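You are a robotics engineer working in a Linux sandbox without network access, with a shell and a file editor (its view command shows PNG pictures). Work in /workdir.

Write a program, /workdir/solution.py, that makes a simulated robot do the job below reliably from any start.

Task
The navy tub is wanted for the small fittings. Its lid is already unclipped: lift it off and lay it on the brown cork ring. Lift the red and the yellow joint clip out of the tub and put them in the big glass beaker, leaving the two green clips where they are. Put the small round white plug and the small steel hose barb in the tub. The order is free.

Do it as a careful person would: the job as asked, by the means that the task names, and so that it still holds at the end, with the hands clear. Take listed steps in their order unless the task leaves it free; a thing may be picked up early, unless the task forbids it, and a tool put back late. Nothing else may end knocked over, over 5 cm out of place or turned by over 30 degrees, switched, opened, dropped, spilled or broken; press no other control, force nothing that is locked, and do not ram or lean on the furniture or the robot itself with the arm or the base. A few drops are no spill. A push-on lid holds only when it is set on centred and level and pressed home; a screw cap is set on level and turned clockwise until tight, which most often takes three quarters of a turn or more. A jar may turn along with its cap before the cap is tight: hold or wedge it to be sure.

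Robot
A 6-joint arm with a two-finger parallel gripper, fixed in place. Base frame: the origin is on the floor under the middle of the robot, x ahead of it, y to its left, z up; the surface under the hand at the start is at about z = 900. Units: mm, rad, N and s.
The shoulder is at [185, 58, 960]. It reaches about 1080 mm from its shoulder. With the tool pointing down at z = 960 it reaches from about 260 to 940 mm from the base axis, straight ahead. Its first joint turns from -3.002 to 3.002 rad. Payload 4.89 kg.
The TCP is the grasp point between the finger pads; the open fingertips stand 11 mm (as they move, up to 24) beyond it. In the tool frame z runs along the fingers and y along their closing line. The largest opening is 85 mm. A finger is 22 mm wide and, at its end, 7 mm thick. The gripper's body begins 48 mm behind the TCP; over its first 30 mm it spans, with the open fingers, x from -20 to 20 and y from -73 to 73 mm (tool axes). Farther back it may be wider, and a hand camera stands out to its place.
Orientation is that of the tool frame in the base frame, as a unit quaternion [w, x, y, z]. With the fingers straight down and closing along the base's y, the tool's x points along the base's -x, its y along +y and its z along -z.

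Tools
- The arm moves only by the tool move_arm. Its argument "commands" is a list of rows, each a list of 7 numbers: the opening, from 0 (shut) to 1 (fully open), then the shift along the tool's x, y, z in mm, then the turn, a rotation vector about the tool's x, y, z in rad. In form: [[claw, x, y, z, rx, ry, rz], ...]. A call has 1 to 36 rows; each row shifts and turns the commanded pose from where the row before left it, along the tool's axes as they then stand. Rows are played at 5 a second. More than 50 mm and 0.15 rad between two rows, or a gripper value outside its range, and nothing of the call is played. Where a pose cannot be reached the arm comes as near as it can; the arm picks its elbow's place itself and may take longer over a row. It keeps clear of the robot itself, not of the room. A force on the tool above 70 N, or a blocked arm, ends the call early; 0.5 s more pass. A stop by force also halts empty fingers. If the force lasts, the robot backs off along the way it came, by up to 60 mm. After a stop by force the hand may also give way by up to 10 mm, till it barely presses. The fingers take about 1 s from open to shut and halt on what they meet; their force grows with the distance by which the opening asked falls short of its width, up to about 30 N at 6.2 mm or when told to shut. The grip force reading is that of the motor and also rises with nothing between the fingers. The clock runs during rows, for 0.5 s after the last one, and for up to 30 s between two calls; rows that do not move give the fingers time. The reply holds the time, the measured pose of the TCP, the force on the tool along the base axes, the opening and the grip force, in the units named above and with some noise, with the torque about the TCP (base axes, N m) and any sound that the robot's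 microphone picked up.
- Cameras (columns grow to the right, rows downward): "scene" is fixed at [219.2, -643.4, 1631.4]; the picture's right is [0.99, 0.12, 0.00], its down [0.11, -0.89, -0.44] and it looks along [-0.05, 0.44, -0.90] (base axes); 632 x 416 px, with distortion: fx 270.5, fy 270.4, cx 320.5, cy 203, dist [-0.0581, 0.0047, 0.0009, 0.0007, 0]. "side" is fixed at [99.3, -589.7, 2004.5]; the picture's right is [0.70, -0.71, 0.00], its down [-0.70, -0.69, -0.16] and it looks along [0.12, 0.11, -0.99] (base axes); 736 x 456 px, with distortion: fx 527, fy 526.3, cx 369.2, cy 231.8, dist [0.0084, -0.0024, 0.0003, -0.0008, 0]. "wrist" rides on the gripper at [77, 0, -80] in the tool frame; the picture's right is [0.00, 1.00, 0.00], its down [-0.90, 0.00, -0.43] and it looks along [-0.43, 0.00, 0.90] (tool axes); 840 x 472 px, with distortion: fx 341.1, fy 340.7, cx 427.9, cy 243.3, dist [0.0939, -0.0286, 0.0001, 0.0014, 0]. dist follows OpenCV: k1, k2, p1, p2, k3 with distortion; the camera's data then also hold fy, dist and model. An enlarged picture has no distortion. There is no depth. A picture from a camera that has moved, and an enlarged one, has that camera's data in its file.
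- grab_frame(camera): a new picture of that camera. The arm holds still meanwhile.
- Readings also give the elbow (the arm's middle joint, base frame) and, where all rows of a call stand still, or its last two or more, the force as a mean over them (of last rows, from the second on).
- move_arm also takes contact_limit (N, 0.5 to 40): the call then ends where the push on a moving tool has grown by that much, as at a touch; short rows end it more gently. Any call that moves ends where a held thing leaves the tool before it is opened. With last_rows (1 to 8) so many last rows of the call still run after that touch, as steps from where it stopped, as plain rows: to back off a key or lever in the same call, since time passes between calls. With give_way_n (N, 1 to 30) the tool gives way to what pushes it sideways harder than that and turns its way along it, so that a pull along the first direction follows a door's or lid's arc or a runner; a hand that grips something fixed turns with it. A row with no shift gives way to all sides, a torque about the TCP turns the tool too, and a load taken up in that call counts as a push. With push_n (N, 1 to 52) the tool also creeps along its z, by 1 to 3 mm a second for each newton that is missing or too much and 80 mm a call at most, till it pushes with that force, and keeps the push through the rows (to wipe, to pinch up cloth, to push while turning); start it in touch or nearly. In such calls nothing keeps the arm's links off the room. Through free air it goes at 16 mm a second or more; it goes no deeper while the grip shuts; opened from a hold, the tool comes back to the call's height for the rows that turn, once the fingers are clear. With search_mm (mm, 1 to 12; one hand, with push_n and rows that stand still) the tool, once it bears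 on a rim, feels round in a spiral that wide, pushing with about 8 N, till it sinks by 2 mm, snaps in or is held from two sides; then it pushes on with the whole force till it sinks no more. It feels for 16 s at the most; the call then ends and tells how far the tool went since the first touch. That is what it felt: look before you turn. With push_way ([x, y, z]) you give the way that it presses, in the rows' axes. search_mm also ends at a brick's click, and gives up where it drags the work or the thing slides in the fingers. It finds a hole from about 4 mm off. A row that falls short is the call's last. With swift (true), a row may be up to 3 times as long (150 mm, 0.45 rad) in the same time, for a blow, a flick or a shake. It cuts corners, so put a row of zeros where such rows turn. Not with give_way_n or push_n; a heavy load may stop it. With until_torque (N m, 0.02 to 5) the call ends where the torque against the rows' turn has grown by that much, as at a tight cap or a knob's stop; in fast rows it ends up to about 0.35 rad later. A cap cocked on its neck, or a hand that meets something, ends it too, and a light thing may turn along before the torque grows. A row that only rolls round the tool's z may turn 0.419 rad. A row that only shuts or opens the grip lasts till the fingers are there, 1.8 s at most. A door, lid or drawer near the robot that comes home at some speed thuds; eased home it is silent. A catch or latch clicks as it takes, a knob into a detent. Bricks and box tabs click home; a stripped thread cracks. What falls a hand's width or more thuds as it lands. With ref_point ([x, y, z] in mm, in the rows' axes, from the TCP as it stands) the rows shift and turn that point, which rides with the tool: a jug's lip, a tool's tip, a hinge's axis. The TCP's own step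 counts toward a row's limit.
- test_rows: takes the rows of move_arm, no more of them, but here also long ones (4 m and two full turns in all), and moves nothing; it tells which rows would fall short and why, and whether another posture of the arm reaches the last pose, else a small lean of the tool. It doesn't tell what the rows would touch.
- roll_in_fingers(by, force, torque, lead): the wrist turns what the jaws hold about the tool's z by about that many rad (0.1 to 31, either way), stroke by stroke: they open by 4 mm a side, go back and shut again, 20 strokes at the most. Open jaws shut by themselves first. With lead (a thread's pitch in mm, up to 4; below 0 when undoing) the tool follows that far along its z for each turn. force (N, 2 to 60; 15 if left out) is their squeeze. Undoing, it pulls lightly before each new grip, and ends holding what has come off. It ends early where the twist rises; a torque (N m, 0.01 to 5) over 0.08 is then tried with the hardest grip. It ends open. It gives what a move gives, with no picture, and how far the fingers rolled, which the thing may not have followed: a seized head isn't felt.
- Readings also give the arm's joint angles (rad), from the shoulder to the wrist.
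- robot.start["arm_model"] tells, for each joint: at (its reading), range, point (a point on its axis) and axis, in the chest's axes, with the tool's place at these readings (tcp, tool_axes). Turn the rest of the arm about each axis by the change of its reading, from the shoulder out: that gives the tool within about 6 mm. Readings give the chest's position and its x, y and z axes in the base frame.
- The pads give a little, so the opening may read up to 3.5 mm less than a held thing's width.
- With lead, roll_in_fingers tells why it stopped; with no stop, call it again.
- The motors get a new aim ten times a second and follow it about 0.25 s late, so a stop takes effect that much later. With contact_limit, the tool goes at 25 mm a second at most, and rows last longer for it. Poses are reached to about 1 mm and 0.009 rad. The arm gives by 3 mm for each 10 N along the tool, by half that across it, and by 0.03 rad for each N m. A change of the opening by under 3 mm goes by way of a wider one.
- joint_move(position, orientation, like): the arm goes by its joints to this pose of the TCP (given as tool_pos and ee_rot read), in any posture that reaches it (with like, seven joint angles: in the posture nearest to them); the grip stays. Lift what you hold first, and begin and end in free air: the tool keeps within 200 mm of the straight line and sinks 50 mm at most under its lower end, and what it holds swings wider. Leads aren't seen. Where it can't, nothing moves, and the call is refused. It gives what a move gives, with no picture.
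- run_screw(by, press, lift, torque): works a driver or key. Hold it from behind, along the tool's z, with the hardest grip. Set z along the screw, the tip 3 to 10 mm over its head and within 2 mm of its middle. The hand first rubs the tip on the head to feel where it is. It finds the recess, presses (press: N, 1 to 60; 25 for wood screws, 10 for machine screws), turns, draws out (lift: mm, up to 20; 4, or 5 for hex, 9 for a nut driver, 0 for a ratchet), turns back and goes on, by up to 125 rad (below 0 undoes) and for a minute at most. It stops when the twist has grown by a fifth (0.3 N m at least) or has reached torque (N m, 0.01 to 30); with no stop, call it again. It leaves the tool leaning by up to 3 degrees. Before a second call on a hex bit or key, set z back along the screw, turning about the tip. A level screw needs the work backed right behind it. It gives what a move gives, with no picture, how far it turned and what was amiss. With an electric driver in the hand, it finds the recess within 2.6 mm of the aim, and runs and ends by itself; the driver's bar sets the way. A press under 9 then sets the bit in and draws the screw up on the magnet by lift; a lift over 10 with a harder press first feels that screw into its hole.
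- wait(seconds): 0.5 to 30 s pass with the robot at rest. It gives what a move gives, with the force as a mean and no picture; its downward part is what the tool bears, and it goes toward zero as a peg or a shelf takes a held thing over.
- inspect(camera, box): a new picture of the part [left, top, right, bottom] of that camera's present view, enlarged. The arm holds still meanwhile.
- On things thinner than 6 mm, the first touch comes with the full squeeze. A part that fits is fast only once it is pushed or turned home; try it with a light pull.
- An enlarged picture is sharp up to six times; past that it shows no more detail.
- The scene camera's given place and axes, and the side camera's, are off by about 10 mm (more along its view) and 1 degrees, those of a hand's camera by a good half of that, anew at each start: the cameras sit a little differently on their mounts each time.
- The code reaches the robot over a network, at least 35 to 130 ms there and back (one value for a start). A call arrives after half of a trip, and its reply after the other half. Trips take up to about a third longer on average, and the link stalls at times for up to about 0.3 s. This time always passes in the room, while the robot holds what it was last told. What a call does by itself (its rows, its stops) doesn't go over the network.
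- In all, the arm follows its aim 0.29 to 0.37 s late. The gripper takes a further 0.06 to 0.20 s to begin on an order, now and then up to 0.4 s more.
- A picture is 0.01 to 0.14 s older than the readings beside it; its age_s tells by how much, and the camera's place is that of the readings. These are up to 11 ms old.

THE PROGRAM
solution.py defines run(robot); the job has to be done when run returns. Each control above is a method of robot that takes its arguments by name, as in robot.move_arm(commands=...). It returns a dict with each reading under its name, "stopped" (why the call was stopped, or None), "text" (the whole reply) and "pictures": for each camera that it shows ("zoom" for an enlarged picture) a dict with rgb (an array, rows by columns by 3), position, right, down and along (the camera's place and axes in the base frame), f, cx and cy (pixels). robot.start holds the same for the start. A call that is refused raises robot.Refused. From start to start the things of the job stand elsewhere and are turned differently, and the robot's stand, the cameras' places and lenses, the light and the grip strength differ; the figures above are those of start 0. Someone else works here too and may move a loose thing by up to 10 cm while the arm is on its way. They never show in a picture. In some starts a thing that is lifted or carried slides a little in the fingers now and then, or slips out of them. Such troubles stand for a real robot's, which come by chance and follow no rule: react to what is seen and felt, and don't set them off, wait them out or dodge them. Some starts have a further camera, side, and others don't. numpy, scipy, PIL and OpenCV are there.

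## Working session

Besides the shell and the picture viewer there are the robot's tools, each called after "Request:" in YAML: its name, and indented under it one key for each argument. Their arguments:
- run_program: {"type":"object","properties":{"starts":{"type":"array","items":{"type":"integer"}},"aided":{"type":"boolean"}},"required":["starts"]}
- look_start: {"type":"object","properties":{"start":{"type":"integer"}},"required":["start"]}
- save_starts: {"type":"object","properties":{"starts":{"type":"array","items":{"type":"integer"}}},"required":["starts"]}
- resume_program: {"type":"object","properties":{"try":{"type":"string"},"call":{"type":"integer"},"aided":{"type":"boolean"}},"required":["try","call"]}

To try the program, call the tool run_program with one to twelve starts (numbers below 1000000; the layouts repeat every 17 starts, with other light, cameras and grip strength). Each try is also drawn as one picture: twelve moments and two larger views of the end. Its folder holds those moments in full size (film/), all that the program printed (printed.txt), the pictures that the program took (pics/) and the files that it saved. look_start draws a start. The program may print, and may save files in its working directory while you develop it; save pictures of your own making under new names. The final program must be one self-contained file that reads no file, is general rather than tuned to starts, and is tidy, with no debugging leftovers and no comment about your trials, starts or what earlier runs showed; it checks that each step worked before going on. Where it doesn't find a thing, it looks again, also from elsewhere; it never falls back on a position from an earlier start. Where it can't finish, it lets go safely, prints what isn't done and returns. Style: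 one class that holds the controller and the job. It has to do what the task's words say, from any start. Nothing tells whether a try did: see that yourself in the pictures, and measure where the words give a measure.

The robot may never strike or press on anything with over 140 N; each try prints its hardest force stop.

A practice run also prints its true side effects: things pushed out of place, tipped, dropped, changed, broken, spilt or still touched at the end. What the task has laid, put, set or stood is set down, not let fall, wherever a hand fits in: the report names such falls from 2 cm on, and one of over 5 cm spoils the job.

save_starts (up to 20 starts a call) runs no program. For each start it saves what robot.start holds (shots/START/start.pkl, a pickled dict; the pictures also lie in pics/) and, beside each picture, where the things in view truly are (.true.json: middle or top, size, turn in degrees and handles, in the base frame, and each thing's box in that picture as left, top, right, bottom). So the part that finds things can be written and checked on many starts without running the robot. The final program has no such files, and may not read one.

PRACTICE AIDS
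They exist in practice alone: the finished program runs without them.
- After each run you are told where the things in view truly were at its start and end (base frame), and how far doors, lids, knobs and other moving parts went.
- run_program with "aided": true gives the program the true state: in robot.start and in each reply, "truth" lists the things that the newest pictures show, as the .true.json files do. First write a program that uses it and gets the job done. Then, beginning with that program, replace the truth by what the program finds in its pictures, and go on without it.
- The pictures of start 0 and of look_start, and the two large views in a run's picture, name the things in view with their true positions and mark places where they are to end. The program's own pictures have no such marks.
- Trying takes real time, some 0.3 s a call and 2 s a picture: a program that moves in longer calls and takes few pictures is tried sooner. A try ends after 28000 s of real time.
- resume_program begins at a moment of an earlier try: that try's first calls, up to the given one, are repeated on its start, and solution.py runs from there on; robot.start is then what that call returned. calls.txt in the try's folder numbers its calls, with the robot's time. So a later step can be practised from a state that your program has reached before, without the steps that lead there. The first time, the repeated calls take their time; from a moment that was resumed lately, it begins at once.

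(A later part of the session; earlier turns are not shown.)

```bash
cd /workdir && cat dev/p1_arm.py
```

```text
class Job:
    """The controller and the job.

    A pose is (position, rotation matrix).  The things are kept by name, as they were last seen.
    """

    def __init__(self, robot):
        self.robot = robot
        self.read(robot.start)
        self.aim = (self.pos, self.rot)
        self.opening = self.width
        self.things = {}
        self.done = set()
        self.idle = 0
        self.covered = True
        self.site = None
        self.gear = np.zeros((0, 4))
        self.clutter = np.zeros((0, 2))
        self.load = NO_LOAD
        self.mount = np.zeros(6)
        self.calibrated = False
        self.camera = (robot.start["pictures"]["wrist"]["position"] - self.pos) @ self.rot
        model = robot.start["arm_model"]
        point, side = np.array(model["point"]), np.array(model["axis"][1])
        self.shoulder = np.array(robot.start["chest position"]) + point[0]
        self.side_step = (point[5] - point[0]) @ side
        self.upper_arm, self.forearm, self.wrist_link = (
            np.linalg.norm(np.cross(point[b] - point[a], side)) for a, b in ((1, 3), (3, 4), (4, 5)))
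        self.hand_length = abs((np.array(model["tcp"]) - point[5]) @ np.array(model["axis"][6]))
        self.joint_range = np.array(model["range"])

    # ------------------------------------------------------------------ the arm's shape

    def solve(self, pose, flipped):
        """Joint angles and balls (x, y, z, r) round the links, or None out of easy reach.

        With the wrist flipped, its first joint lies above a level tool instead of below it.
        """
        pos, rot = pose
        tool = rot[:, 2]
        centre = pos - tool * self.hand_length - self.shoulder
        distance = np.hypot(centre[0], centre[1])
        if distance < self.side_step + 40:
            return None
        q1 = bearing(centre) - np.arcsin(self.side_step / distance)
        out, left = heading(q1), heading(q1 + np.pi / 2)
        q5 = np.arccos(np.clip(tool @ left, -1, 1)) * (-1 if flipped else 1)
        if abs(np.sin(q5)) < 0.3:
            return None
        sink = (tool - left * (tool @ left)) / np.sin(q5)
        pitch = np.arctan2(-sink @ out, -sink[2])
        link = out * np.cos(pitch) - UP * np.sin(pitch)
        q6 = np.arctan2(np.cross(rot[:, 0], link) @ tool, -link @ rot[:, 0])
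        wrist = centre - link * self.wrist_link
        a, b, x, z = self.upper_arm, self.forearm, wrist @ out, wrist[2]
        bend = (x * x + z * z - a * a - b * b) / (2 * a * b)
        if abs(bend) > np.cos(0.3):
            return None
        q3 = np.arccos(bend)
        q2 = np.arctan2(x, z) - np.arctan2(b * np.sin(q3), a + b * bend)
        q4 = wrap(q2 + q3 - pitch - 1.8) + 1.8
        joints = np.array([wrap(q1), q2, 0.0, q3, q4, q5, q6])
        inside = np.abs(joints - self.joint_range.mean(1)) <= np.ptp(self.joint_range, axis=1) * 0.485
        if not inside.all() or joints[0] < MAST_STOP[int(x > 330)]:
            return None
        elbow = a * (out * np.sin(q2) + UP * np.cos(q2))
        corner = wrist - left * self.side_step
        links = np.vstack([np.linspace(centre, wrist - link * 20, 5),
                           np.linspace(wrist, corner - left * 15, 5), np.linspace(corner, elbow, 10)])
        links += self.shoulder
        if np.linalg.norm(links - HEAD[:3], axis=1).min() < HEAD[3]:
            return None
        return joints, np.column_stack([links, np.full(len(links), 44.0)])

    @staticmethod
    def hand_balls(width):
        """Balls round the fingers, the hand and its camera, in the tool frame."""
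        half, tip = width / 2, tip_reach(width)
        swing = 0.7 - np.arcsin((half - 5.7) / 57.5) - 0.12
        knuckle_y, knuckle_z = 30.6 + 31.7 * np.cos(swing), -83.5 + 31.7 * np.sin(swing)
        finger = [(7.5, half + 3.5, tip - 3.5, 3.7), (5.5, half + 7.5, tip - 13, 6), (5.5, half + 8, tip - 22, 6),
                  (5.5, half + 9, tip - 33, 6), (13, half + 8, tip - 44, 7), (7, half + 17, tip - 46, 7),
                  (7, half + 25.5, tip - 51, 7), (7, (half + 25.5 + knuckle_y) / 2, (tip - 51 + knuckle_z) / 2, 7),
                  (7, knuckle_y, knuckle_z, 7)]
        balls = [(x * i, y * j, z, r) for x, y, z, r in finger for i in (-1, 1) for j in (-1, 1)]
        balls += [(0, 0, -72, 24)] + [(0, 0, z, 39) for z in (-105, -130, -155, -185, -215, -245, -262)]
        balls += [(84, 0, -94, 26), (52, 0, -110, 16), (-50, 0, -100, 24)]
        return np.array(balls, float)

    def balls_at(self, pose, width):
        balls = np.vstack([self.hand_balls(width), self.load])
        return np.column_stack([balls[:, :3] @ pose[1].T + pose[0], balls[:, 3]])

    def clearance(self, poses, width, flipped, skip=(), wary=0.0):
        """The least gap between the robot with its load and the room over these poses.

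        With wary, the beaker counts as that much wider, since someone may have moved it.
        """
        balls = []
        for pose in poses:
            arm = self.solve(pose, flipped)
            if arm is None:
                return -1000.0
            balls += [arm[1], self.balls_at(pose, width)]
        balls = np.vstack(balls)
        points, gaps = balls[:, :3], [np.full(len(balls), 1000.0)]
        for name, thing in self.things.items():
            if name not in skip:
                if name == "beaker":
                    thing = dict(thing, size=np.add(thing["size"], (wary + 4, wary + 4, wary + 4, 0)))
                gaps.append(gap_to(thing, points, hollow=name == "tub"))
        if len(self.gear):
            gaps.append((np.linalg.norm(points[:, None] - self.gear[:, :3], axis=2) - self.gear[:, 3]).min(1))
        return float((np.min(gaps, axis=0) - balls[:, 3]).min())

    def upright(self, pos, swing=0.0):
        """The pose at pos with the fingers down, leaning only as far as the reach needs.

        With no swing about the vertical, the camera is on the robot's side.
        """
        radial = bearing(pos - self.shoulder)
        yaw = radial + swing
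        rot = np.column_stack([-heading(yaw), heading(yaw + np.pi / 2), -UP])
        for lean in np.radians(np.arange(0, 45, 2)):
            for axis in (radial - np.pi / 2, radial + np.pi):
                pose = (np.array(pos, float), turn(heading(axis), lean) @ rot)
                arm = self.solve(pose, False)
                if arm is not None and arm[0][3] > 0.45:
                    return pose
        raise Trouble("a place is out of reach")

    # ------------------------------------------------------------------ moving

    def read(self, reply):
        w, x, y, z = reply["ee_rot"]
        self.pos = np.array(reply["tool_pos"], float)
        self.rot = Rotation.from_quat([x, y, z, w]).as_matrix()
        self.width = reply["grip_width"]
        self.flipped = reply["joint angles"][5] < 0
        return reply

    @staticmethod
    def between(a, b, share):
        swing = Rotation.from_matrix(a[1].T @ b[1]).as_rotvec()
        return a[0] + (b[0] - a[0]) * share, a[1] @ turn(swing, share)

    def sample(self, way, step, ease=False):
        """Poses along the way, at most step apart; with ease, closer together at its ends."""
        lengths = [max(np.linalg.norm(b[0] - a[0]), 320 * Rotation.from_matrix(a[1].T @ b[1]).magnitude(), 1e-6)
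                   for a, b in zip(way, way[1:])]
        marks = np.concatenate([[0], np.cumsum(lengths)])
        count = int(np.ceil(marks[-1] / step))
        strides = [0.3, 0.7] + [1] * max(count - 2, 0) + [0.6, 0.3, 0.1] if ease else [1] * count
        poses = []
        for s in np.cumsum(strides) / np.sum(strides) * marks[-1]:
            i = min(np.searchsorted(marks, s), len(lengths)) - 1
            poses.append(self.between(way[i], way[i + 1], (s - marks[i]) / lengths[i]))
        return poses

    def play(self, poses, **limits):
        """Plays one row for each pose.  Returns why the arm stopped early, or None."""
        for first in range(0, len(poses), 36):
            rows = []
            for pos, rot in poses[first:first + 36]:
                shift = self.aim[1].T @ (pos - self.aim[0])
                swing = Rotation.from_matrix(self.aim[1].T @ rot).as_rotvec()
                rows.append([float(v) for v in (min(self.opening / FULL_OPEN, 1.0), *shift, *swing)])
                self.aim = (pos, rot)
            reply = self.read(self.robot.move_arm(commands=rows, **limits))
            stopped = reply["stopped"]
            if stopped or "out of reach" in reply["text"] or np.linalg.norm(self.pos - self.aim[0]) > 8:
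                self.aim = (self.pos, self.rot)
                return stopped or "the arm fell short"
        return None

    def move(self, *way, step=40.0):
        stopped = self.play(self.sample([self.aim, *way], step, ease=True))
        if stopped:
            raise Trouble(stopped)

    def feel(self, *way, step=5.0, force=3.0):
        """Moves slowly and stops at a touch.  Returns how much of the way is left."""
        self.play(self.sample([self.aim, *way], step), contact_limit=force)
        return float(np.linalg.norm(way[-1][0] - self.aim[0]))

    def grip(self, opening):
        self.opening = float(np.clip(opening, 0, FULL_OPEN))
        self.play([self.aim])

    def route(self, goal):
        """The way to goal with the best clearance, and that clearance.

        Ways are tried at several heights, straight or by the tub's front right corner,
        where the hose overhead is highest.
        """
        start, width = self.aim, max(self.width, self.opening)
        ends = [self.solve(pose, self.flipped) for pose in (start, goal)]
        middle, half = self.between(start, goal, 0.5)
        options = []
        for via in (middle, self.on_bench(GATE)):
            for height in BENCH + np.array([90.0, 140.0, 185.0]):
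                pos, rot = at_height(via, max(height, via[2])), half
                if not self.flipped and all(ends):
                    try:
                        rot = self.upright(pos)[1]
                    except Trouble:
                        continue
                    roll = (ends[0][0][6] + ends[1][0][6]) / 2 - self.solve((pos, rot), False)[0][6]
                    rot = rot @ turn(UP, roll)
                first, last = ((at_height(p, max(p[2], height)), r) for p, r in (start, goal))
                for way in ([(pos, rot), goal], [first, (pos, rot), goal], [(pos, rot), last, goal],
                            [first, (pos, rot), last, goal]):
                    length = sum(np.linalg.norm(b[0] - a[0]) for a, b in zip([start] + way, way))
                    options.append((length + height, way))
        best = (-np.inf, [goal], -np.inf)
        for _, way in sorted(options, key=lambda option: option[0]):
            poses, awkward = self.sample([start] + way, 30.0), 0
            while not ends[0] and awkward < len(poses) - 1 and not self.solve(poses[awkward], self.flipped):
                awkward += 1
            gap = self.clearance(poses[awkward:], width, self.flipped)
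            score = min(gap, 18.0) - 3 * awkward
            if score > best[0] - 4:
                score += 4 * (self.clearance(poses[awkward:], width, self.flipped, wary=100.0) > min(gap, 8.0) - 1)
            if score > best[0] + 0.5:
                best = (score, way, gap)
            if score >= 22:
                break
        return best[1:]

    def travel(self, goal, step=40.0):
        way, gap = self.route(goal)
        here = self.clearance([self.aim], max(self.width, self.opening), self.flipped)
        if gap < np.clip(here - 1, -30, 0):
            raise Trouble("there is no free way")
        self.move(*way, step=step)
        if np.linalg.norm(self.pos - goal[0]) > 2 or Rotation.from_matrix(self.rot.T @ goal[1]).magnitude() > 0.015:
            self.aim = (self.pos, self.rot)

    def open_air(self, flipped):
        """A pose high over the bench's front, where the wrist has room to turn over."""
        yaw = bearing(self.on_bench(GATE) - self.shoulder)
        if not flipped:
            return self.upright(at_height(self.shoulder + heading(yaw) * 420, BENCH + 300))
        edge = at_height(self.shoulder + heading(yaw) * 560, BENCH + 260)
        return self.pinch_pose(edge, yaw, (0, 0, 1), np.radians(25), PINCH_OPEN)

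    def take_posture(self, flipped):
        """Flips the wrist over or back, by the joints and in the open."""
        for _ in range(3):
            if self.flipped != flipped:
                self.travel(self.open_air(self.flipped))
                pose = self.open_air(flipped)
                x, y, z, w = Rotation.from_matrix(pose[1]).as_quat().tolist()
                with suppress(self.robot.Refused):
                    reply = self.read(self.robot.joint_move(position=pose[0].tolist(), orientation=[w, x, y, z],
                                                            like=self.solve(pose, flipped)[0].tolist()))
                    self.aim = (self.pos, self.rot) if reply["stopped"] else pose
        if self.flipped != flipped:
            raise Trouble("the wrist did not turn over")
```

```bash
cd /workdir && cat dev/p3_job.py
```

```text
    # ------------------------------------------------------------------ looking round

    def on_bench(self, offsets):
        """The points that lie so far behind the tub's first place, left of it, and over the bench."""
        return self.site["pos"] + np.asarray(offsets, float) @ turn(UP, self.site["yaw"]).T

    def need(self, name, found):
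        """Keeps a thing that was looked for.  Returns how far it is from where it was thought to be."""
        if found is None:
            raise Trouble(f"the {name} is not in sight")
        former, self.things[name] = self.things.get(name, found), found
        if name == "lid" and self.covered:
            self.things["tub"] = thing_at(at_height(found["pos"] + heading(found["yaw"]) * LID_SHIFT, BENCH),
                                          TUB, found["yaw"])
        return apart(former["pos"], found["pos"])

    def place_gear(self):
        self.site = self.things["tub"]
        balls = np.vstack([np.linspace(a, b, 6) for chain in GEAR for a, b in zip(chain, chain[1:])])
        self.gear = np.column_stack([self.on_bench(balls[:, :3]), balls[:, 3]])

    def find_site(self):
        """Finds the lid roughly with all the cameras, taking the hand aside till it shows."""
        pictures = self.robot.start["pictures"]
        for aside in (0.0, -0.8, 0.8, 0.0):
            views = [self.view_of(picture, name == "wrist") for name, picture in pictures.items()]
            patch = thing_at(at_height(self.shoulder + (600, 0, 0), BENCH + TUB[3]), (90, 90, 90, LID[3]))
            pos = self.search_box(views, "navy", patch, 850)["pos"]
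            lid = self.search_box(views, "navy", thing_at(pos, LID, bearing(pos - self.shoulder)), 60)
            if max(self.coloured([view], lid, "navy") for view in views) > 0.6:
                self.need("lid", lid)
                return self.place_gear()
            self.move(self.upright(at_height(self.shoulder + heading(aside) * 380, BENCH + 300)))
            pictures = {name: self.robot.grab_frame(camera=name)["pictures"][name] for name in pictures}
        raise Trouble("the tub is not in sight")

    def tour(self, number):
        """Views over the bench from several stations, which shift from one tour to the next."""
        self.take_posture(False)
        self.opening = FULL_OPEN
        views = []
        for *place, facing in STATIONS:
            pos = self.on_bench(place + heading(2.4 * number) * min(number, 2) * 20)
            swing = self.site["yaw"] + facing + 0.15 * np.sin(2 * number) - bearing(pos - self.shoulder)
            try:
                self.travel(self.upright(pos, swing))
                views.append(self.look())
            except Trouble as trouble:
                print(f"A viewpoint is left out: {trouble}.")
        if len(views) < 2:
            raise Trouble("the bench cannot be looked over")
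        return views

    def take_stock(self, number):
        """Finds the big things anew, and the small ones that lie about."""
        if self.site is None:
            self.find_site()
        views, front = self.tour(number), self.on_bench((-350, -130, 0))
        if not self.calibrated:
            views = self.calibrate(views)
            views = self.calibrate(views, (self.search_box(views, "navy", self.things["lid"], 150),
                                           self.search_box(views, "cork", thing_at(front, RING), 480)))
        if self.covered:
            self.need("lid", self.find_navy(views, self.things["lid"], 150))
            self.need("ring", self.find_ring(views, front, 480))
        else:
            self.check_lid(views)
        if not self.calibrated:
            self.calibrated = True
            self.place_gear()
        self.need("beaker", self.find_beaker(views, front, 480))
        self.map_bench(views)

    def check_lid(self, views):
        """Finds the lid that has left the tub, level on the ring or else on the bench."""
        fits = [self.find_navy(views, dict(self.things["lid"], pos=at_height(self.things["ring"]["pos"], height)),
                               reach, self.things["tub"]) for height, reach in ((BENCH + RING[3], 60), (BENCH, 300))]
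        lid = max(filter(None, fits), key=lambda fitted: fitted["share"], default=None)
        self.need("lid", lid)
        if lid["pos"][2] > BENCH and apart(lid["pos"], self.things["ring"]["pos"]) < RING[0] - 15:
            self.done.add("lid")

    def look_down(self, point, heights):
        """Brings the camera straight over a point, from whichever side has room, and looks closely."""
        poses = []
        for height in heights:
            for swing in (0.0, 0.8, -0.8, 1.6, -1.6):
                rot = self.upright(point + UP * height, swing)[1]
                poses.append((point + UP * (height - self.camera[2]) - rot @ self.camera, rot))
        self.opening = FULL_OPEN
        self.travel(max(poses, key=lambda pose: min(self.clearance([pose], FULL_OPEN, False), 15)))
        return self.look(point + UP * 10)

    def look_in_tub(self):
        """Finds the tub and what lies in it."""
        self.opening = FULL_OPEN
        self.things = {name: thing for name, thing in self.things.items()
                       if name in BIG or gap_aside(self.things["tub"], thing["pos"]) > 0}
        for _ in range(3):
            tub = self.things["tub"]
            pos = tub["pos"] + UP * 100 - heading(tub["yaw"] + np.pi / 2) * 15
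            self.travel(self.upright(pos, tub["yaw"] - bearing(pos - self.shoulder)))
            view = self.look()
            if self.need("tub", self.find_navy([view], tub, 120, self.things["lid"])) < 15:
                break
        tub = self.things["tub"]
        grid = plan_grid(tub["pos"] + UP * TUB_FLOOR, 135, 1.0)
        for colour in (*CLIPS, "green clip"):
            for number, place in enumerate(self.find_clips(view, colour, grid, gap_aside(tub, grid) < 0)):
                self.things[colour + " too" * number] = thing_at(place, CLIP)
        grid = plan_grid(tub["pos"] + UP * TUB_FLOOR, 135, 0.5)
        fittings = self.find_fittings(view, grid, gap_aside(tub, grid) < -8)
        self.things.update(fittings)
        self.done = self.done.difference(FITTINGS).union(fittings)

    def look_in_beaker(self):
        """Ticks off the clips that lie in the beaker."""
        view = self.look_down(self.things["beaker"]["pos"], (BEAKER[3] + 70,))
        grid = plan_grid(self.things["beaker"]["pos"] + UP * 3, 70, 1.0)
        inside = gap_aside(self.things["beaker"], grid) < 0
        self.done.update(name for name in CLIPS if self.find_clips(view, name, grid, inside))

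    def identify(self, spot):
        """Looks closely at a spot.  Returns the name of the thing to be moved that lies there, or None.

        A shape that is only somewhat like the barb, and has lain there from the first, is left alone.
        """
        view = self.look_down(self.things[spot]["pos"], (150, 110, 80))
        pos = self.things.pop(spot)["pos"]
        found = {name: thing_at(place, CLIP) for name in CLIPS
                 for place in self.find_clips(view, name, plan_grid(pos, 60, 1.0), plan_radii(60, 1.0) < 35)}
        found.update(self.find_fittings(view, plan_grid(pos, 56, 0.5), plan_radii(56, 0.5) < 22))
        for name, thing in found.items():
            gaps = np.linalg.norm(self.clutter - thing["pos"][:2], axis=1)
            doubtful = name == "barb" and thing["score"] < SURE and (gaps < 16).any()
            if name not in self.done and not doubtful:
                self.things[name], self.clutter = thing, self.clutter[gaps > 24]
                return name
        return None

    # ------------------------------------------------------------------ the lid

    @staticmethod
    def pinch_pose(edge, yaw, hold, pitch, width, gap=0.0):
        """The pose with the lower pad gap under the point edge of a lid that points along yaw.

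        hold is (place along the edge, skew of the fingers, side of the camera).
        """
        _, skew, side = hold
        along, across = heading(yaw + skew), heading(yaw + skew + np.pi / 2) * side
        rot = turn(heading(yaw + np.pi / 2), pitch) @ np.column_stack([across, UP * side, along])
        return edge - rot[:, 2] * (tip_reach(width) - PINCH_DEPTH) + rot[:, 1] * side * (width / 2 - gap), rot

    def lifting_poses(self, lid, hold, pitch):
        """Poses to hover, slide over the edge, close in, tilt the lid, and raise it."""
        yaw, back = lid["yaw"], heading(lid["yaw"] + hold[1])
        edge = lid["pos"] - heading(yaw) * LID[1] + heading(yaw + np.pi / 2) * hold[0]
        rise = 15 + 160 * (pitch - np.radians(23))
        tilt = np.arcsin(rise / 150)
        return [self.pinch_pose(edge + shift, yaw, hold, angle, width, gap) for shift, angle, width, gap in (
            (UP * 90 - back * 25, np.radians(35), PINCH_OPEN, 6), (UP * 8 - back * 24, pitch, PINCH_OPEN, 6),
            (UP * 0, pitch, PINCH_OPEN, 6), (UP * 0, pitch, 15, 0), (UP * rise, tilt + 0.02, 9, 0),
            (UP * (rise + 50), tilt, LID[3], 0))]

    def laying_poses(self, middle, yaw, hold, pitch):
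        """Poses to hover, touch the ring's far rim, lower the loose lid flat, and draw back."""
        back, left = heading(yaw), heading(yaw + np.pi / 2)
        ring = self.things["ring"]
        reach = RING[0] - 4 + (ring["pos"] - middle) @ back
        pivot = at_height(middle, BENCH + RING[3]) + back * reach + left * hold[0]
        tilt = np.radians(14)

        def edge(angle):
            return pivot - (back * np.cos(angle) - UP * np.sin(angle)) * (LID[1] + reach)

        away = -heading(yaw + hold[1])
        return [self.pinch_pose(point, yaw, hold, angle, width, gap) for point, angle, width, gap in (
            (edge(tilt) + UP * 60, tilt, LID[3], 0), (edge(tilt), tilt, LID[3], 0), (edge(tilt), tilt, 16, 0),
            (edge(tilt / 2), (tilt + pitch) / 2, 16, 0), (edge(tilt / 2), (tilt + pitch) / 2, 24, 0),
            (edge(0), pitch, 24, 0), (edge(0), pitch, 24, 4), (edge(0) + away * 24, pitch, 24, 4),
            (edge(0) + away * 30 + UP * 90, pitch, 24, 4))]

    def clutter_gap(self, pose, width):
        """How far the hand stays from the low things on the bench that are no part of the job."""
        if not len(self.clutter):
            return np.inf
        balls = self.balls_at(pose, width)
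        aside = np.linalg.norm(balls[:, None, :2] - self.clutter, axis=2).min(1)
        return (np.maximum(aside, balls[:, 2] - BENCH - 20) - balls[:, 3]).min()

    def low_gap(self, pose, width):
        """A measure of the room under a hand that is level and low over the bench."""
        balls = self.balls_at(pose, width)
        return min((balls[:, 2] - balls[:, 3]).min() - BENCH + 8, max(self.clutter_gap(pose, width) + 4, 2.5))

    def plan_lifting(self):
        """Where to pinch the lid's overhanging edge, and how steeply, so that all stays clear."""
        best = (-np.inf, None, None, -np.inf)
        for along in (0, -15, 15, -30, 30, -45, 45, -60, 60, -72, 72):
            skews = np.radians([0, 12, 24]) * -np.sign(along or 1)
            for skew, side, pitch in product(skews, (1, -1), np.radians([23, 29, 36])):
                cost = abs(along) * 0.06 + abs(skew) * 4 + (pitch - 0.4) * 35 + (side < 0) * 0.2
                if 15 - cost > best[0]:
                    poses = self.lifting_poses(self.things["lid"], (along, skew, side), pitch)
                    gap = min(self.clearance(poses[:3], PINCH_OPEN, True, ("lid", "tub")), 15,
                              self.clearance(poses[3:], 10, True, ("lid", "tub")), self.low_gap(poses[2], PINCH_OPEN))
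                    if gap - cost > best[0]:
                        best = (gap - cost, (along, skew, side), pitch, gap)
        if best[3] < 2:
            raise Trouble("the lid's edge is hemmed in")
        return best[1:3]

    def plan_laying(self, hold, present):
        """Where, which way round and how steeply to lay the lid so that all stays clear."""
        ring, best = self.things["ring"], (-np.inf, None, -np.inf)
        others = {name: outline(thing["size"], 60) @ turn(UP, thing["yaw"]).T + thing["pos"]
                  for name, thing in self.things.items() if name != "ring"}
        load, self.load = self.load, NO_LOAD
        for swing in np.radians(sorted(range(-75, 76, 5), key=abs)):
            yaw = present + swing
            for shift in [np.zeros(3)] + [heading(a) * r for r in (8, 16) for a in np.arange(8) * np.pi / 4 + yaw]:
                lid = thing_at(at_height(ring["pos"] + shift, BENCH + RING[3]), LID, yaw)
                gaps = {name: gap_aside(lid, points).min() for name, points in others.items()}
                room = min(16, *(gap if name in BIG else max(gap * 0.4, gap * 0.05 - 1) for name, gap in gaps.items()))
                for pitch in np.radians([29, 36]):
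                    cost = abs(swing) * 3 + np.linalg.norm(shift) * 0.45 + (pitch - 0.5) * 15
                    if room - cost > best[0]:
                        poses = self.laying_poses(lid["pos"], yaw, hold, pitch)
                        gap = min(self.clearance(poses[:2] + poses[6:], 24, True, ("ring",)), room,
                                  self.low_gap(poses[6], 24))
                        if gap - cost > best[0] and self.reachable(poses[0], poses[6]):
                            best = (gap - cost, (lid, poses), gap)
        self.load = load
        if best[2] < -5:
            raise Trouble("there is no room for the lid on the ring")
        return best[1]

    def reachable(self, *poses):
        """Whether the flipped wrist keeps clear of the robot's own shoulder and upper arm."""
        for pose in poses:
            arm = self.solve(pose, True)
            if arm is None:
                return False
            joints, links = arm
            out, left = heading(joints[0]), heading(joints[0] + np.pi / 2)
            root = self.shoulder + left * self.side_step
            body = np.vstack([np.linspace(root, root + 300 * (out * np.sin(joints[1]) + UP * np.cos(joints[1])), 7),
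                              self.shoulder, self.shoulder - UP * 80])
            wrist = np.vstack([links[:5, :3], pose[0] - pose[1][:, 2] * (self.hand_length + 20)])
            if np.linalg.norm(wrist[:, None] - body, axis=2).min() < 135:
                return False
        return True

    def ring_has_moved(self, found):
        if found is None or apart(found["pos"], self.things["ring"]["pos"]) < 12:
            return False
        self.things["ring"] = found
        return True

    def lift_lid(self):
        """Pinches the lid's edge and raises it.  Returns the hold and the poses that led there."""
        self.opening = PINCH_OPEN
        self.take_posture(True)
        hold, pitch = self.plan_lifting()
        self.travel(self.lifting_poses(self.things["lid"], hold, pitch)[0])
        views = [self.look()]
        lid = self.refine(views, self.things["lid"])
        if lid["share"] < 0.55 or apart(lid["pos"], self.things["lid"]["pos"]) > 11:
            raise Trouble("the lid is not where it was")
        if self.ring_has_moved(self.find_ring(views, self.things["ring"]["pos"], 110)):
            raise Trouble("the ring is not where it was")
        self.need("lid", lid)
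        poses = hover, before, around, closed, tilted, raised = self.lifting_poses(self.things["lid"], hold, pitch)
        self.move(self.between(self.aim, before, 0.6), step=25)
        if self.feel(before, around) > 4:
            self.move(before, hover, step=12)
            raise Trouble("the hand met something on its way to the lid's edge")
        self.opening = 15
        self.move(closed, step=5)
        self.opening = 0
        self.move(tilted, raised, step=22)
        if not 3 < self.width < 10:
            raise Trouble("the lid is not in the fingers")
        flat = self.pinch_pose(np.array([-LID[1], hold[0], 0]), 0.0, hold, 0.0, LID[3])
        rim = (outline(LID, 28) + UP * 3 - flat[0]) @ flat[1]
        self.load = np.column_stack([rim, np.full(len(rim), 4.0)])
        return hold, poses

    def lay_lid(self, hold, yaw):
        """Brings the lid down on the ring and slips the fingers off it."""
        for number in range(5):
            lid, (hover, touch, loose, half, looser, flat, free, back, clear) = self.plan_laying(hold, yaw)
            self.travel((hover[0] + (UP * 30 - heading(lid["yaw"]) * 50) * (number % 2), hover[1]), step=25)
            found = self.find_ring([self.look()], self.things["ring"]["pos"], 120)
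            if found is None or self.ring_has_moved(found):
                continue
            self.check_hold("lid")
            self.move(hover, self.between(hover, touch, 0.7), step=15)
            self.feel(touch, step=4)
            found = self.refine([self.look()], self.things["ring"])
            if number > 0 or (found["share"] > 0.3 and apart(found["pos"], self.things["ring"]["pos"]) < 15):
                break
            self.move(hover, step=15)
        else:
            raise Trouble("the ring is not in sight")
        self.load, self.things["lid"] = NO_LOAD, lid
        self.opening = 16
        self.move(loose, half, step=14)
        self.opening = 24
        self.move(looser, flat, free, step=14)
        self.move(back, step=8)
        self.move(clear, step=25)

    def move_lid(self):
        """Takes the lid to the ring; where that fails, it goes back on the tub."""
        hold, (hover, before, around, closed, tilted, raised) = self.lift_lid()
        lid, self.covered = self.things.pop("lid"), False
        try:
            self.lay_lid(hold, lid["yaw"])
        except Trouble:
            if self.holding():
                self.travel(raised, step=25)
                self.move(tilted, step=12)
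                self.load, self.covered = NO_LOAD, True
                for self.opening, pose in ((15, closed), (PINCH_OPEN, around), (PINCH_OPEN, before)):
                    self.move(pose, step=8)
                self.move(hover, step=20)
            raise
        finally:
            self.things.setdefault("lid", lid)

    # ------------------------------------------------------------------ the small things

    @staticmethod
    def over(pose, distance=66.0):
        """The pose from which the hand comes straight along its fingers to this one."""
        return pose[0] - pose[1][:, 2] * distance, pose[1]

    def grounded(self, point, rot, widths, floor):
        """The pose with point on the tool's axis and the fingertips just clear of the floor."""
        tips = np.array([(x, y * (w / 2 + 7), tip_reach(w)) for w in widths for x in (-11, 11) for y in (-1, 1)])
        depth = (point[2] + (tips @ rot[2]).min() - floor - 2.5) / -rot[2, 2]
        return point + rot[:, 2] * depth, rot

    def plan_grasp(self, name):
        """The pose and opening that take a small thing with the most room round the fingers."""
        thing, best = self.things[name], (-np.inf, None, None, -np.inf)
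        middle, width = thing["pos"] + UP * thing["size"][3] / 2, 2 * thing["size"][0]
        for swing, tilt in product(np.radians(sorted(range(-120, 121, 15), key=abs)), (0.0, 0.3, -0.3, 0.6, -0.6)):
            rot = self.upright(middle + UP * 15, swing)[1] @ turn([0, 1, 0], tilt)
            for spare in (22, 16, 10):
                cost = abs(swing) + abs(tilt) * 12 + abs(rot[2, 1]) * 15 - spare * 0.25
                if 8 - cost > best[0]:
                    pose = self.grounded(middle, rot, (width, width + spare), thing["pos"][2])
                    way = [self.over(pose, distance) for distance in (0, 15, 40, 66)]
                    gap = min(self.clearance(way, width + spare, False, (name,)), 8)
                    cost += np.clip(4 - self.clutter_gap(pose, width + spare), 0, 6)
                    if gap - cost > best[0]:
                        best = (gap - cost, pose, width + spare, gap)
        if best[3] < -3:
            raise Trouble(f"the {name} is hemmed in")
        return best[1:3]

    def holding(self):
        if len(self.load):
            self.grip(0)
            if self.width < 3:
                self.load = NO_LOAD
        return len(self.load) > 0

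    def check_hold(self, name):
        if self.width < 3:
            raise Trouble(f"the {name} is not in the fingers")

    def pick(self, name):
        """Takes a small thing up.  Returns the pose in which it was gripped."""
        pose, self.opening = self.plan_grasp(name)
        self.travel(self.over(pose))
        pos = self.things[name]["pos"]
        if name in CLIPS:
            places = self.find_clips(self.look(), name, plan_grid(pos, 70, 1.0), plan_radii(70, 1.0) < 45)
            if not places or apart(places[0], pos) > 10:
                raise Trouble(f"the {name} is not where it was")
            pose = (pose[0] + places[0] - pos, pose[1])
        self.move(self.over(pose, 50), step=15)
        if self.feel(pose) > 5:
            self.move(self.over(pose), step=15)
            raise Trouble(f"the fingers met something on their way down to the {name}")
        self.grip(0)
        del self.things[name]
        self.load = np.array([[0, 0, (pos + UP * 12 - self.pos) @ self.rot[:, 2], 14.0]])
        self.move(self.over(pose), step=15)
        self.check_hold(name)
        return pose

    def release(self, spare):
        self.grip(self.width + spare)
        self.load = NO_LOAD

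    def set_down(self, pose):
        """From over this pose, stands the held thing on the floor there and draws back."""
        self.move(self.over(pose, 45), step=15)
        self.feel(self.over(pose, 12), self.over(pose, -4), step=3)
        self.release(12)
        self.move(self.over(pose), step=12)

    def put_in_beaker(self, name):
        """Lets the clip go as deep in the beaker as the hand fits."""
        balls = self.hand_balls(self.width + 6)
        wide = balls[np.hypot(balls[:, 0], balls[:, 1]) + balls[:, 3] > BEAKER_BORE - 2]
        lowest = (wide[:, 2] + wide[:, 3]).max() + 2

        def over_rim(height):
            return self.upright(self.things["beaker"]["pos"] + UP * (BEAKER[3] + height))

        def find():
            return self.find_beaker([self.look()], self.things["beaker"]["pos"], 130)

        found = self.things["beaker"]
        for _ in range(5):
            self.travel(over_rim(65 if found else 130), step=30)
            found = find()
            if found is None or self.need("beaker", found) > 8:
                continue
            self.check_hold(name)
            above = over_rim(65)
            self.move(above, over_rim(48), step=15)
            if self.feel(over_rim(lowest)) < 12:
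                found = find()
                if found and self.need("beaker", found) < 10:
                    self.release(6)
                    self.play([self.aim] * 2)
                    return self.move(above, step=12)
            self.move(above, step=15)
        raise Trouble("the hand does not get into the beaker")

    def free_spot(self):
        """The pose that stands the held thing on the tub's floor with the most room."""
        tub, best = self.things["tub"], (-np.inf, None)
        floor = tub["pos"][2] + TUB_FLOOR
        for x, y, swing in product(range(-40, 41, 10), range(-60, 61, 10), np.radians([0, 40, -40])):
            spot = at_height(tub["pos"] + turn(UP, tub["yaw"]) @ (x, y, 0), floor + 12)
            cost = np.hypot(x, y) * 0.04 + x * 0.02 + abs(swing) * 2
            if 15 - cost > best[0]:
                pose = self.grounded(spot, self.upright(spot + UP * 12, swing)[1], (self.width,), floor)
                gap = min(self.clearance([self.over(pose, d) for d in (0, 25, 66)], self.width + 12, False), 15)
                if gap - cost > best[0]:
                    best = (gap - cost, pose)
        return best[1]

    def put_in_tub(self, name):
        pose = self.free_spot()
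        self.travel(self.over(pose), step=30)
        if self.need("tub", self.find_navy([self.look()], self.things["tub"], 120, self.things["lid"])) > 10:
            raise Trouble("the tub is not where it was")
        self.check_hold(name)
        self.set_down(pose)

    def carry(self, name):
        """Takes a small thing to its place and looks for it there; where that fails, it goes back."""
        put, check = ((self.put_in_beaker, self.look_in_beaker) if name in CLIPS else
                      (self.put_in_tub, self.look_in_tub))
        pose = self.pick(name)
        try:
            put(name)
        except Trouble:
            if self.holding():
                self.travel(self.over(pose), step=30)
                self.set_down(pose)
            raise
        check()

    # ------------------------------------------------------------------ the job

    def work(self, number):
        """One round: looks the bench over, and tries once each step that can be done now."""
        self.take_stock(number)
        if self.covered:
            return self.move_lid()
        untried = {*CLIPS, *FITTINGS}
        for name in CLIPS:
            if name not in self.done:
                self.look_in_tub()
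                if name in self.things:
                    untried.remove(name)
                    self.attempt(self.carry, name)
                else:
                    self.attempt(self.look_in_beaker)
        self.look_in_tub()
        for spot in [name for name in self.things if name.startswith("spot")]:
            name = untried - self.done and self.attempt(self.identify, spot)
            if name:
                untried.discard(name)
                self.attempt(self.carry, name)

    def let_go(self):
        """Lowers whatever is still held onto what is below it, and frees the hand."""
        if self.holding():
            start = self.aim
            self.feel((at_height(start[0], BENCH), start[1]))
            self.release(20)
            self.move(self.over(self.aim, 30), self.over(start, 30), step=15)

    def attempt(self, step, *arguments):
        try:
            return step(*arguments)
        except (Trouble, self.robot.Refused) as trouble:
            print(f"Trouble: {trouble}.")
            if step != self.let_go:
                self.attempt(self.let_go)

    def withdraw(self):
        if self.site is not None:
            self.travel(self.open_air(self.flipped))

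    def do(self):
        """Works in rounds till all is done, or till several rounds in a row have brought nothing."""
        number = 0
        while len(self.done) < len(STEPS) and self.idle < 6 and number < 20:
            before = len(self.done)
            self.attempt(self.work, number)
            number, self.idle = number + 1, 0 if len(self.done) > before else self.idle + 1
        self.attempt(self.withdraw)
        left = [text for name, text in STEPS.items() if name not in self.done]
        print("Not done: " + "; ".join(left) + "." if left else "The job is done.")
```

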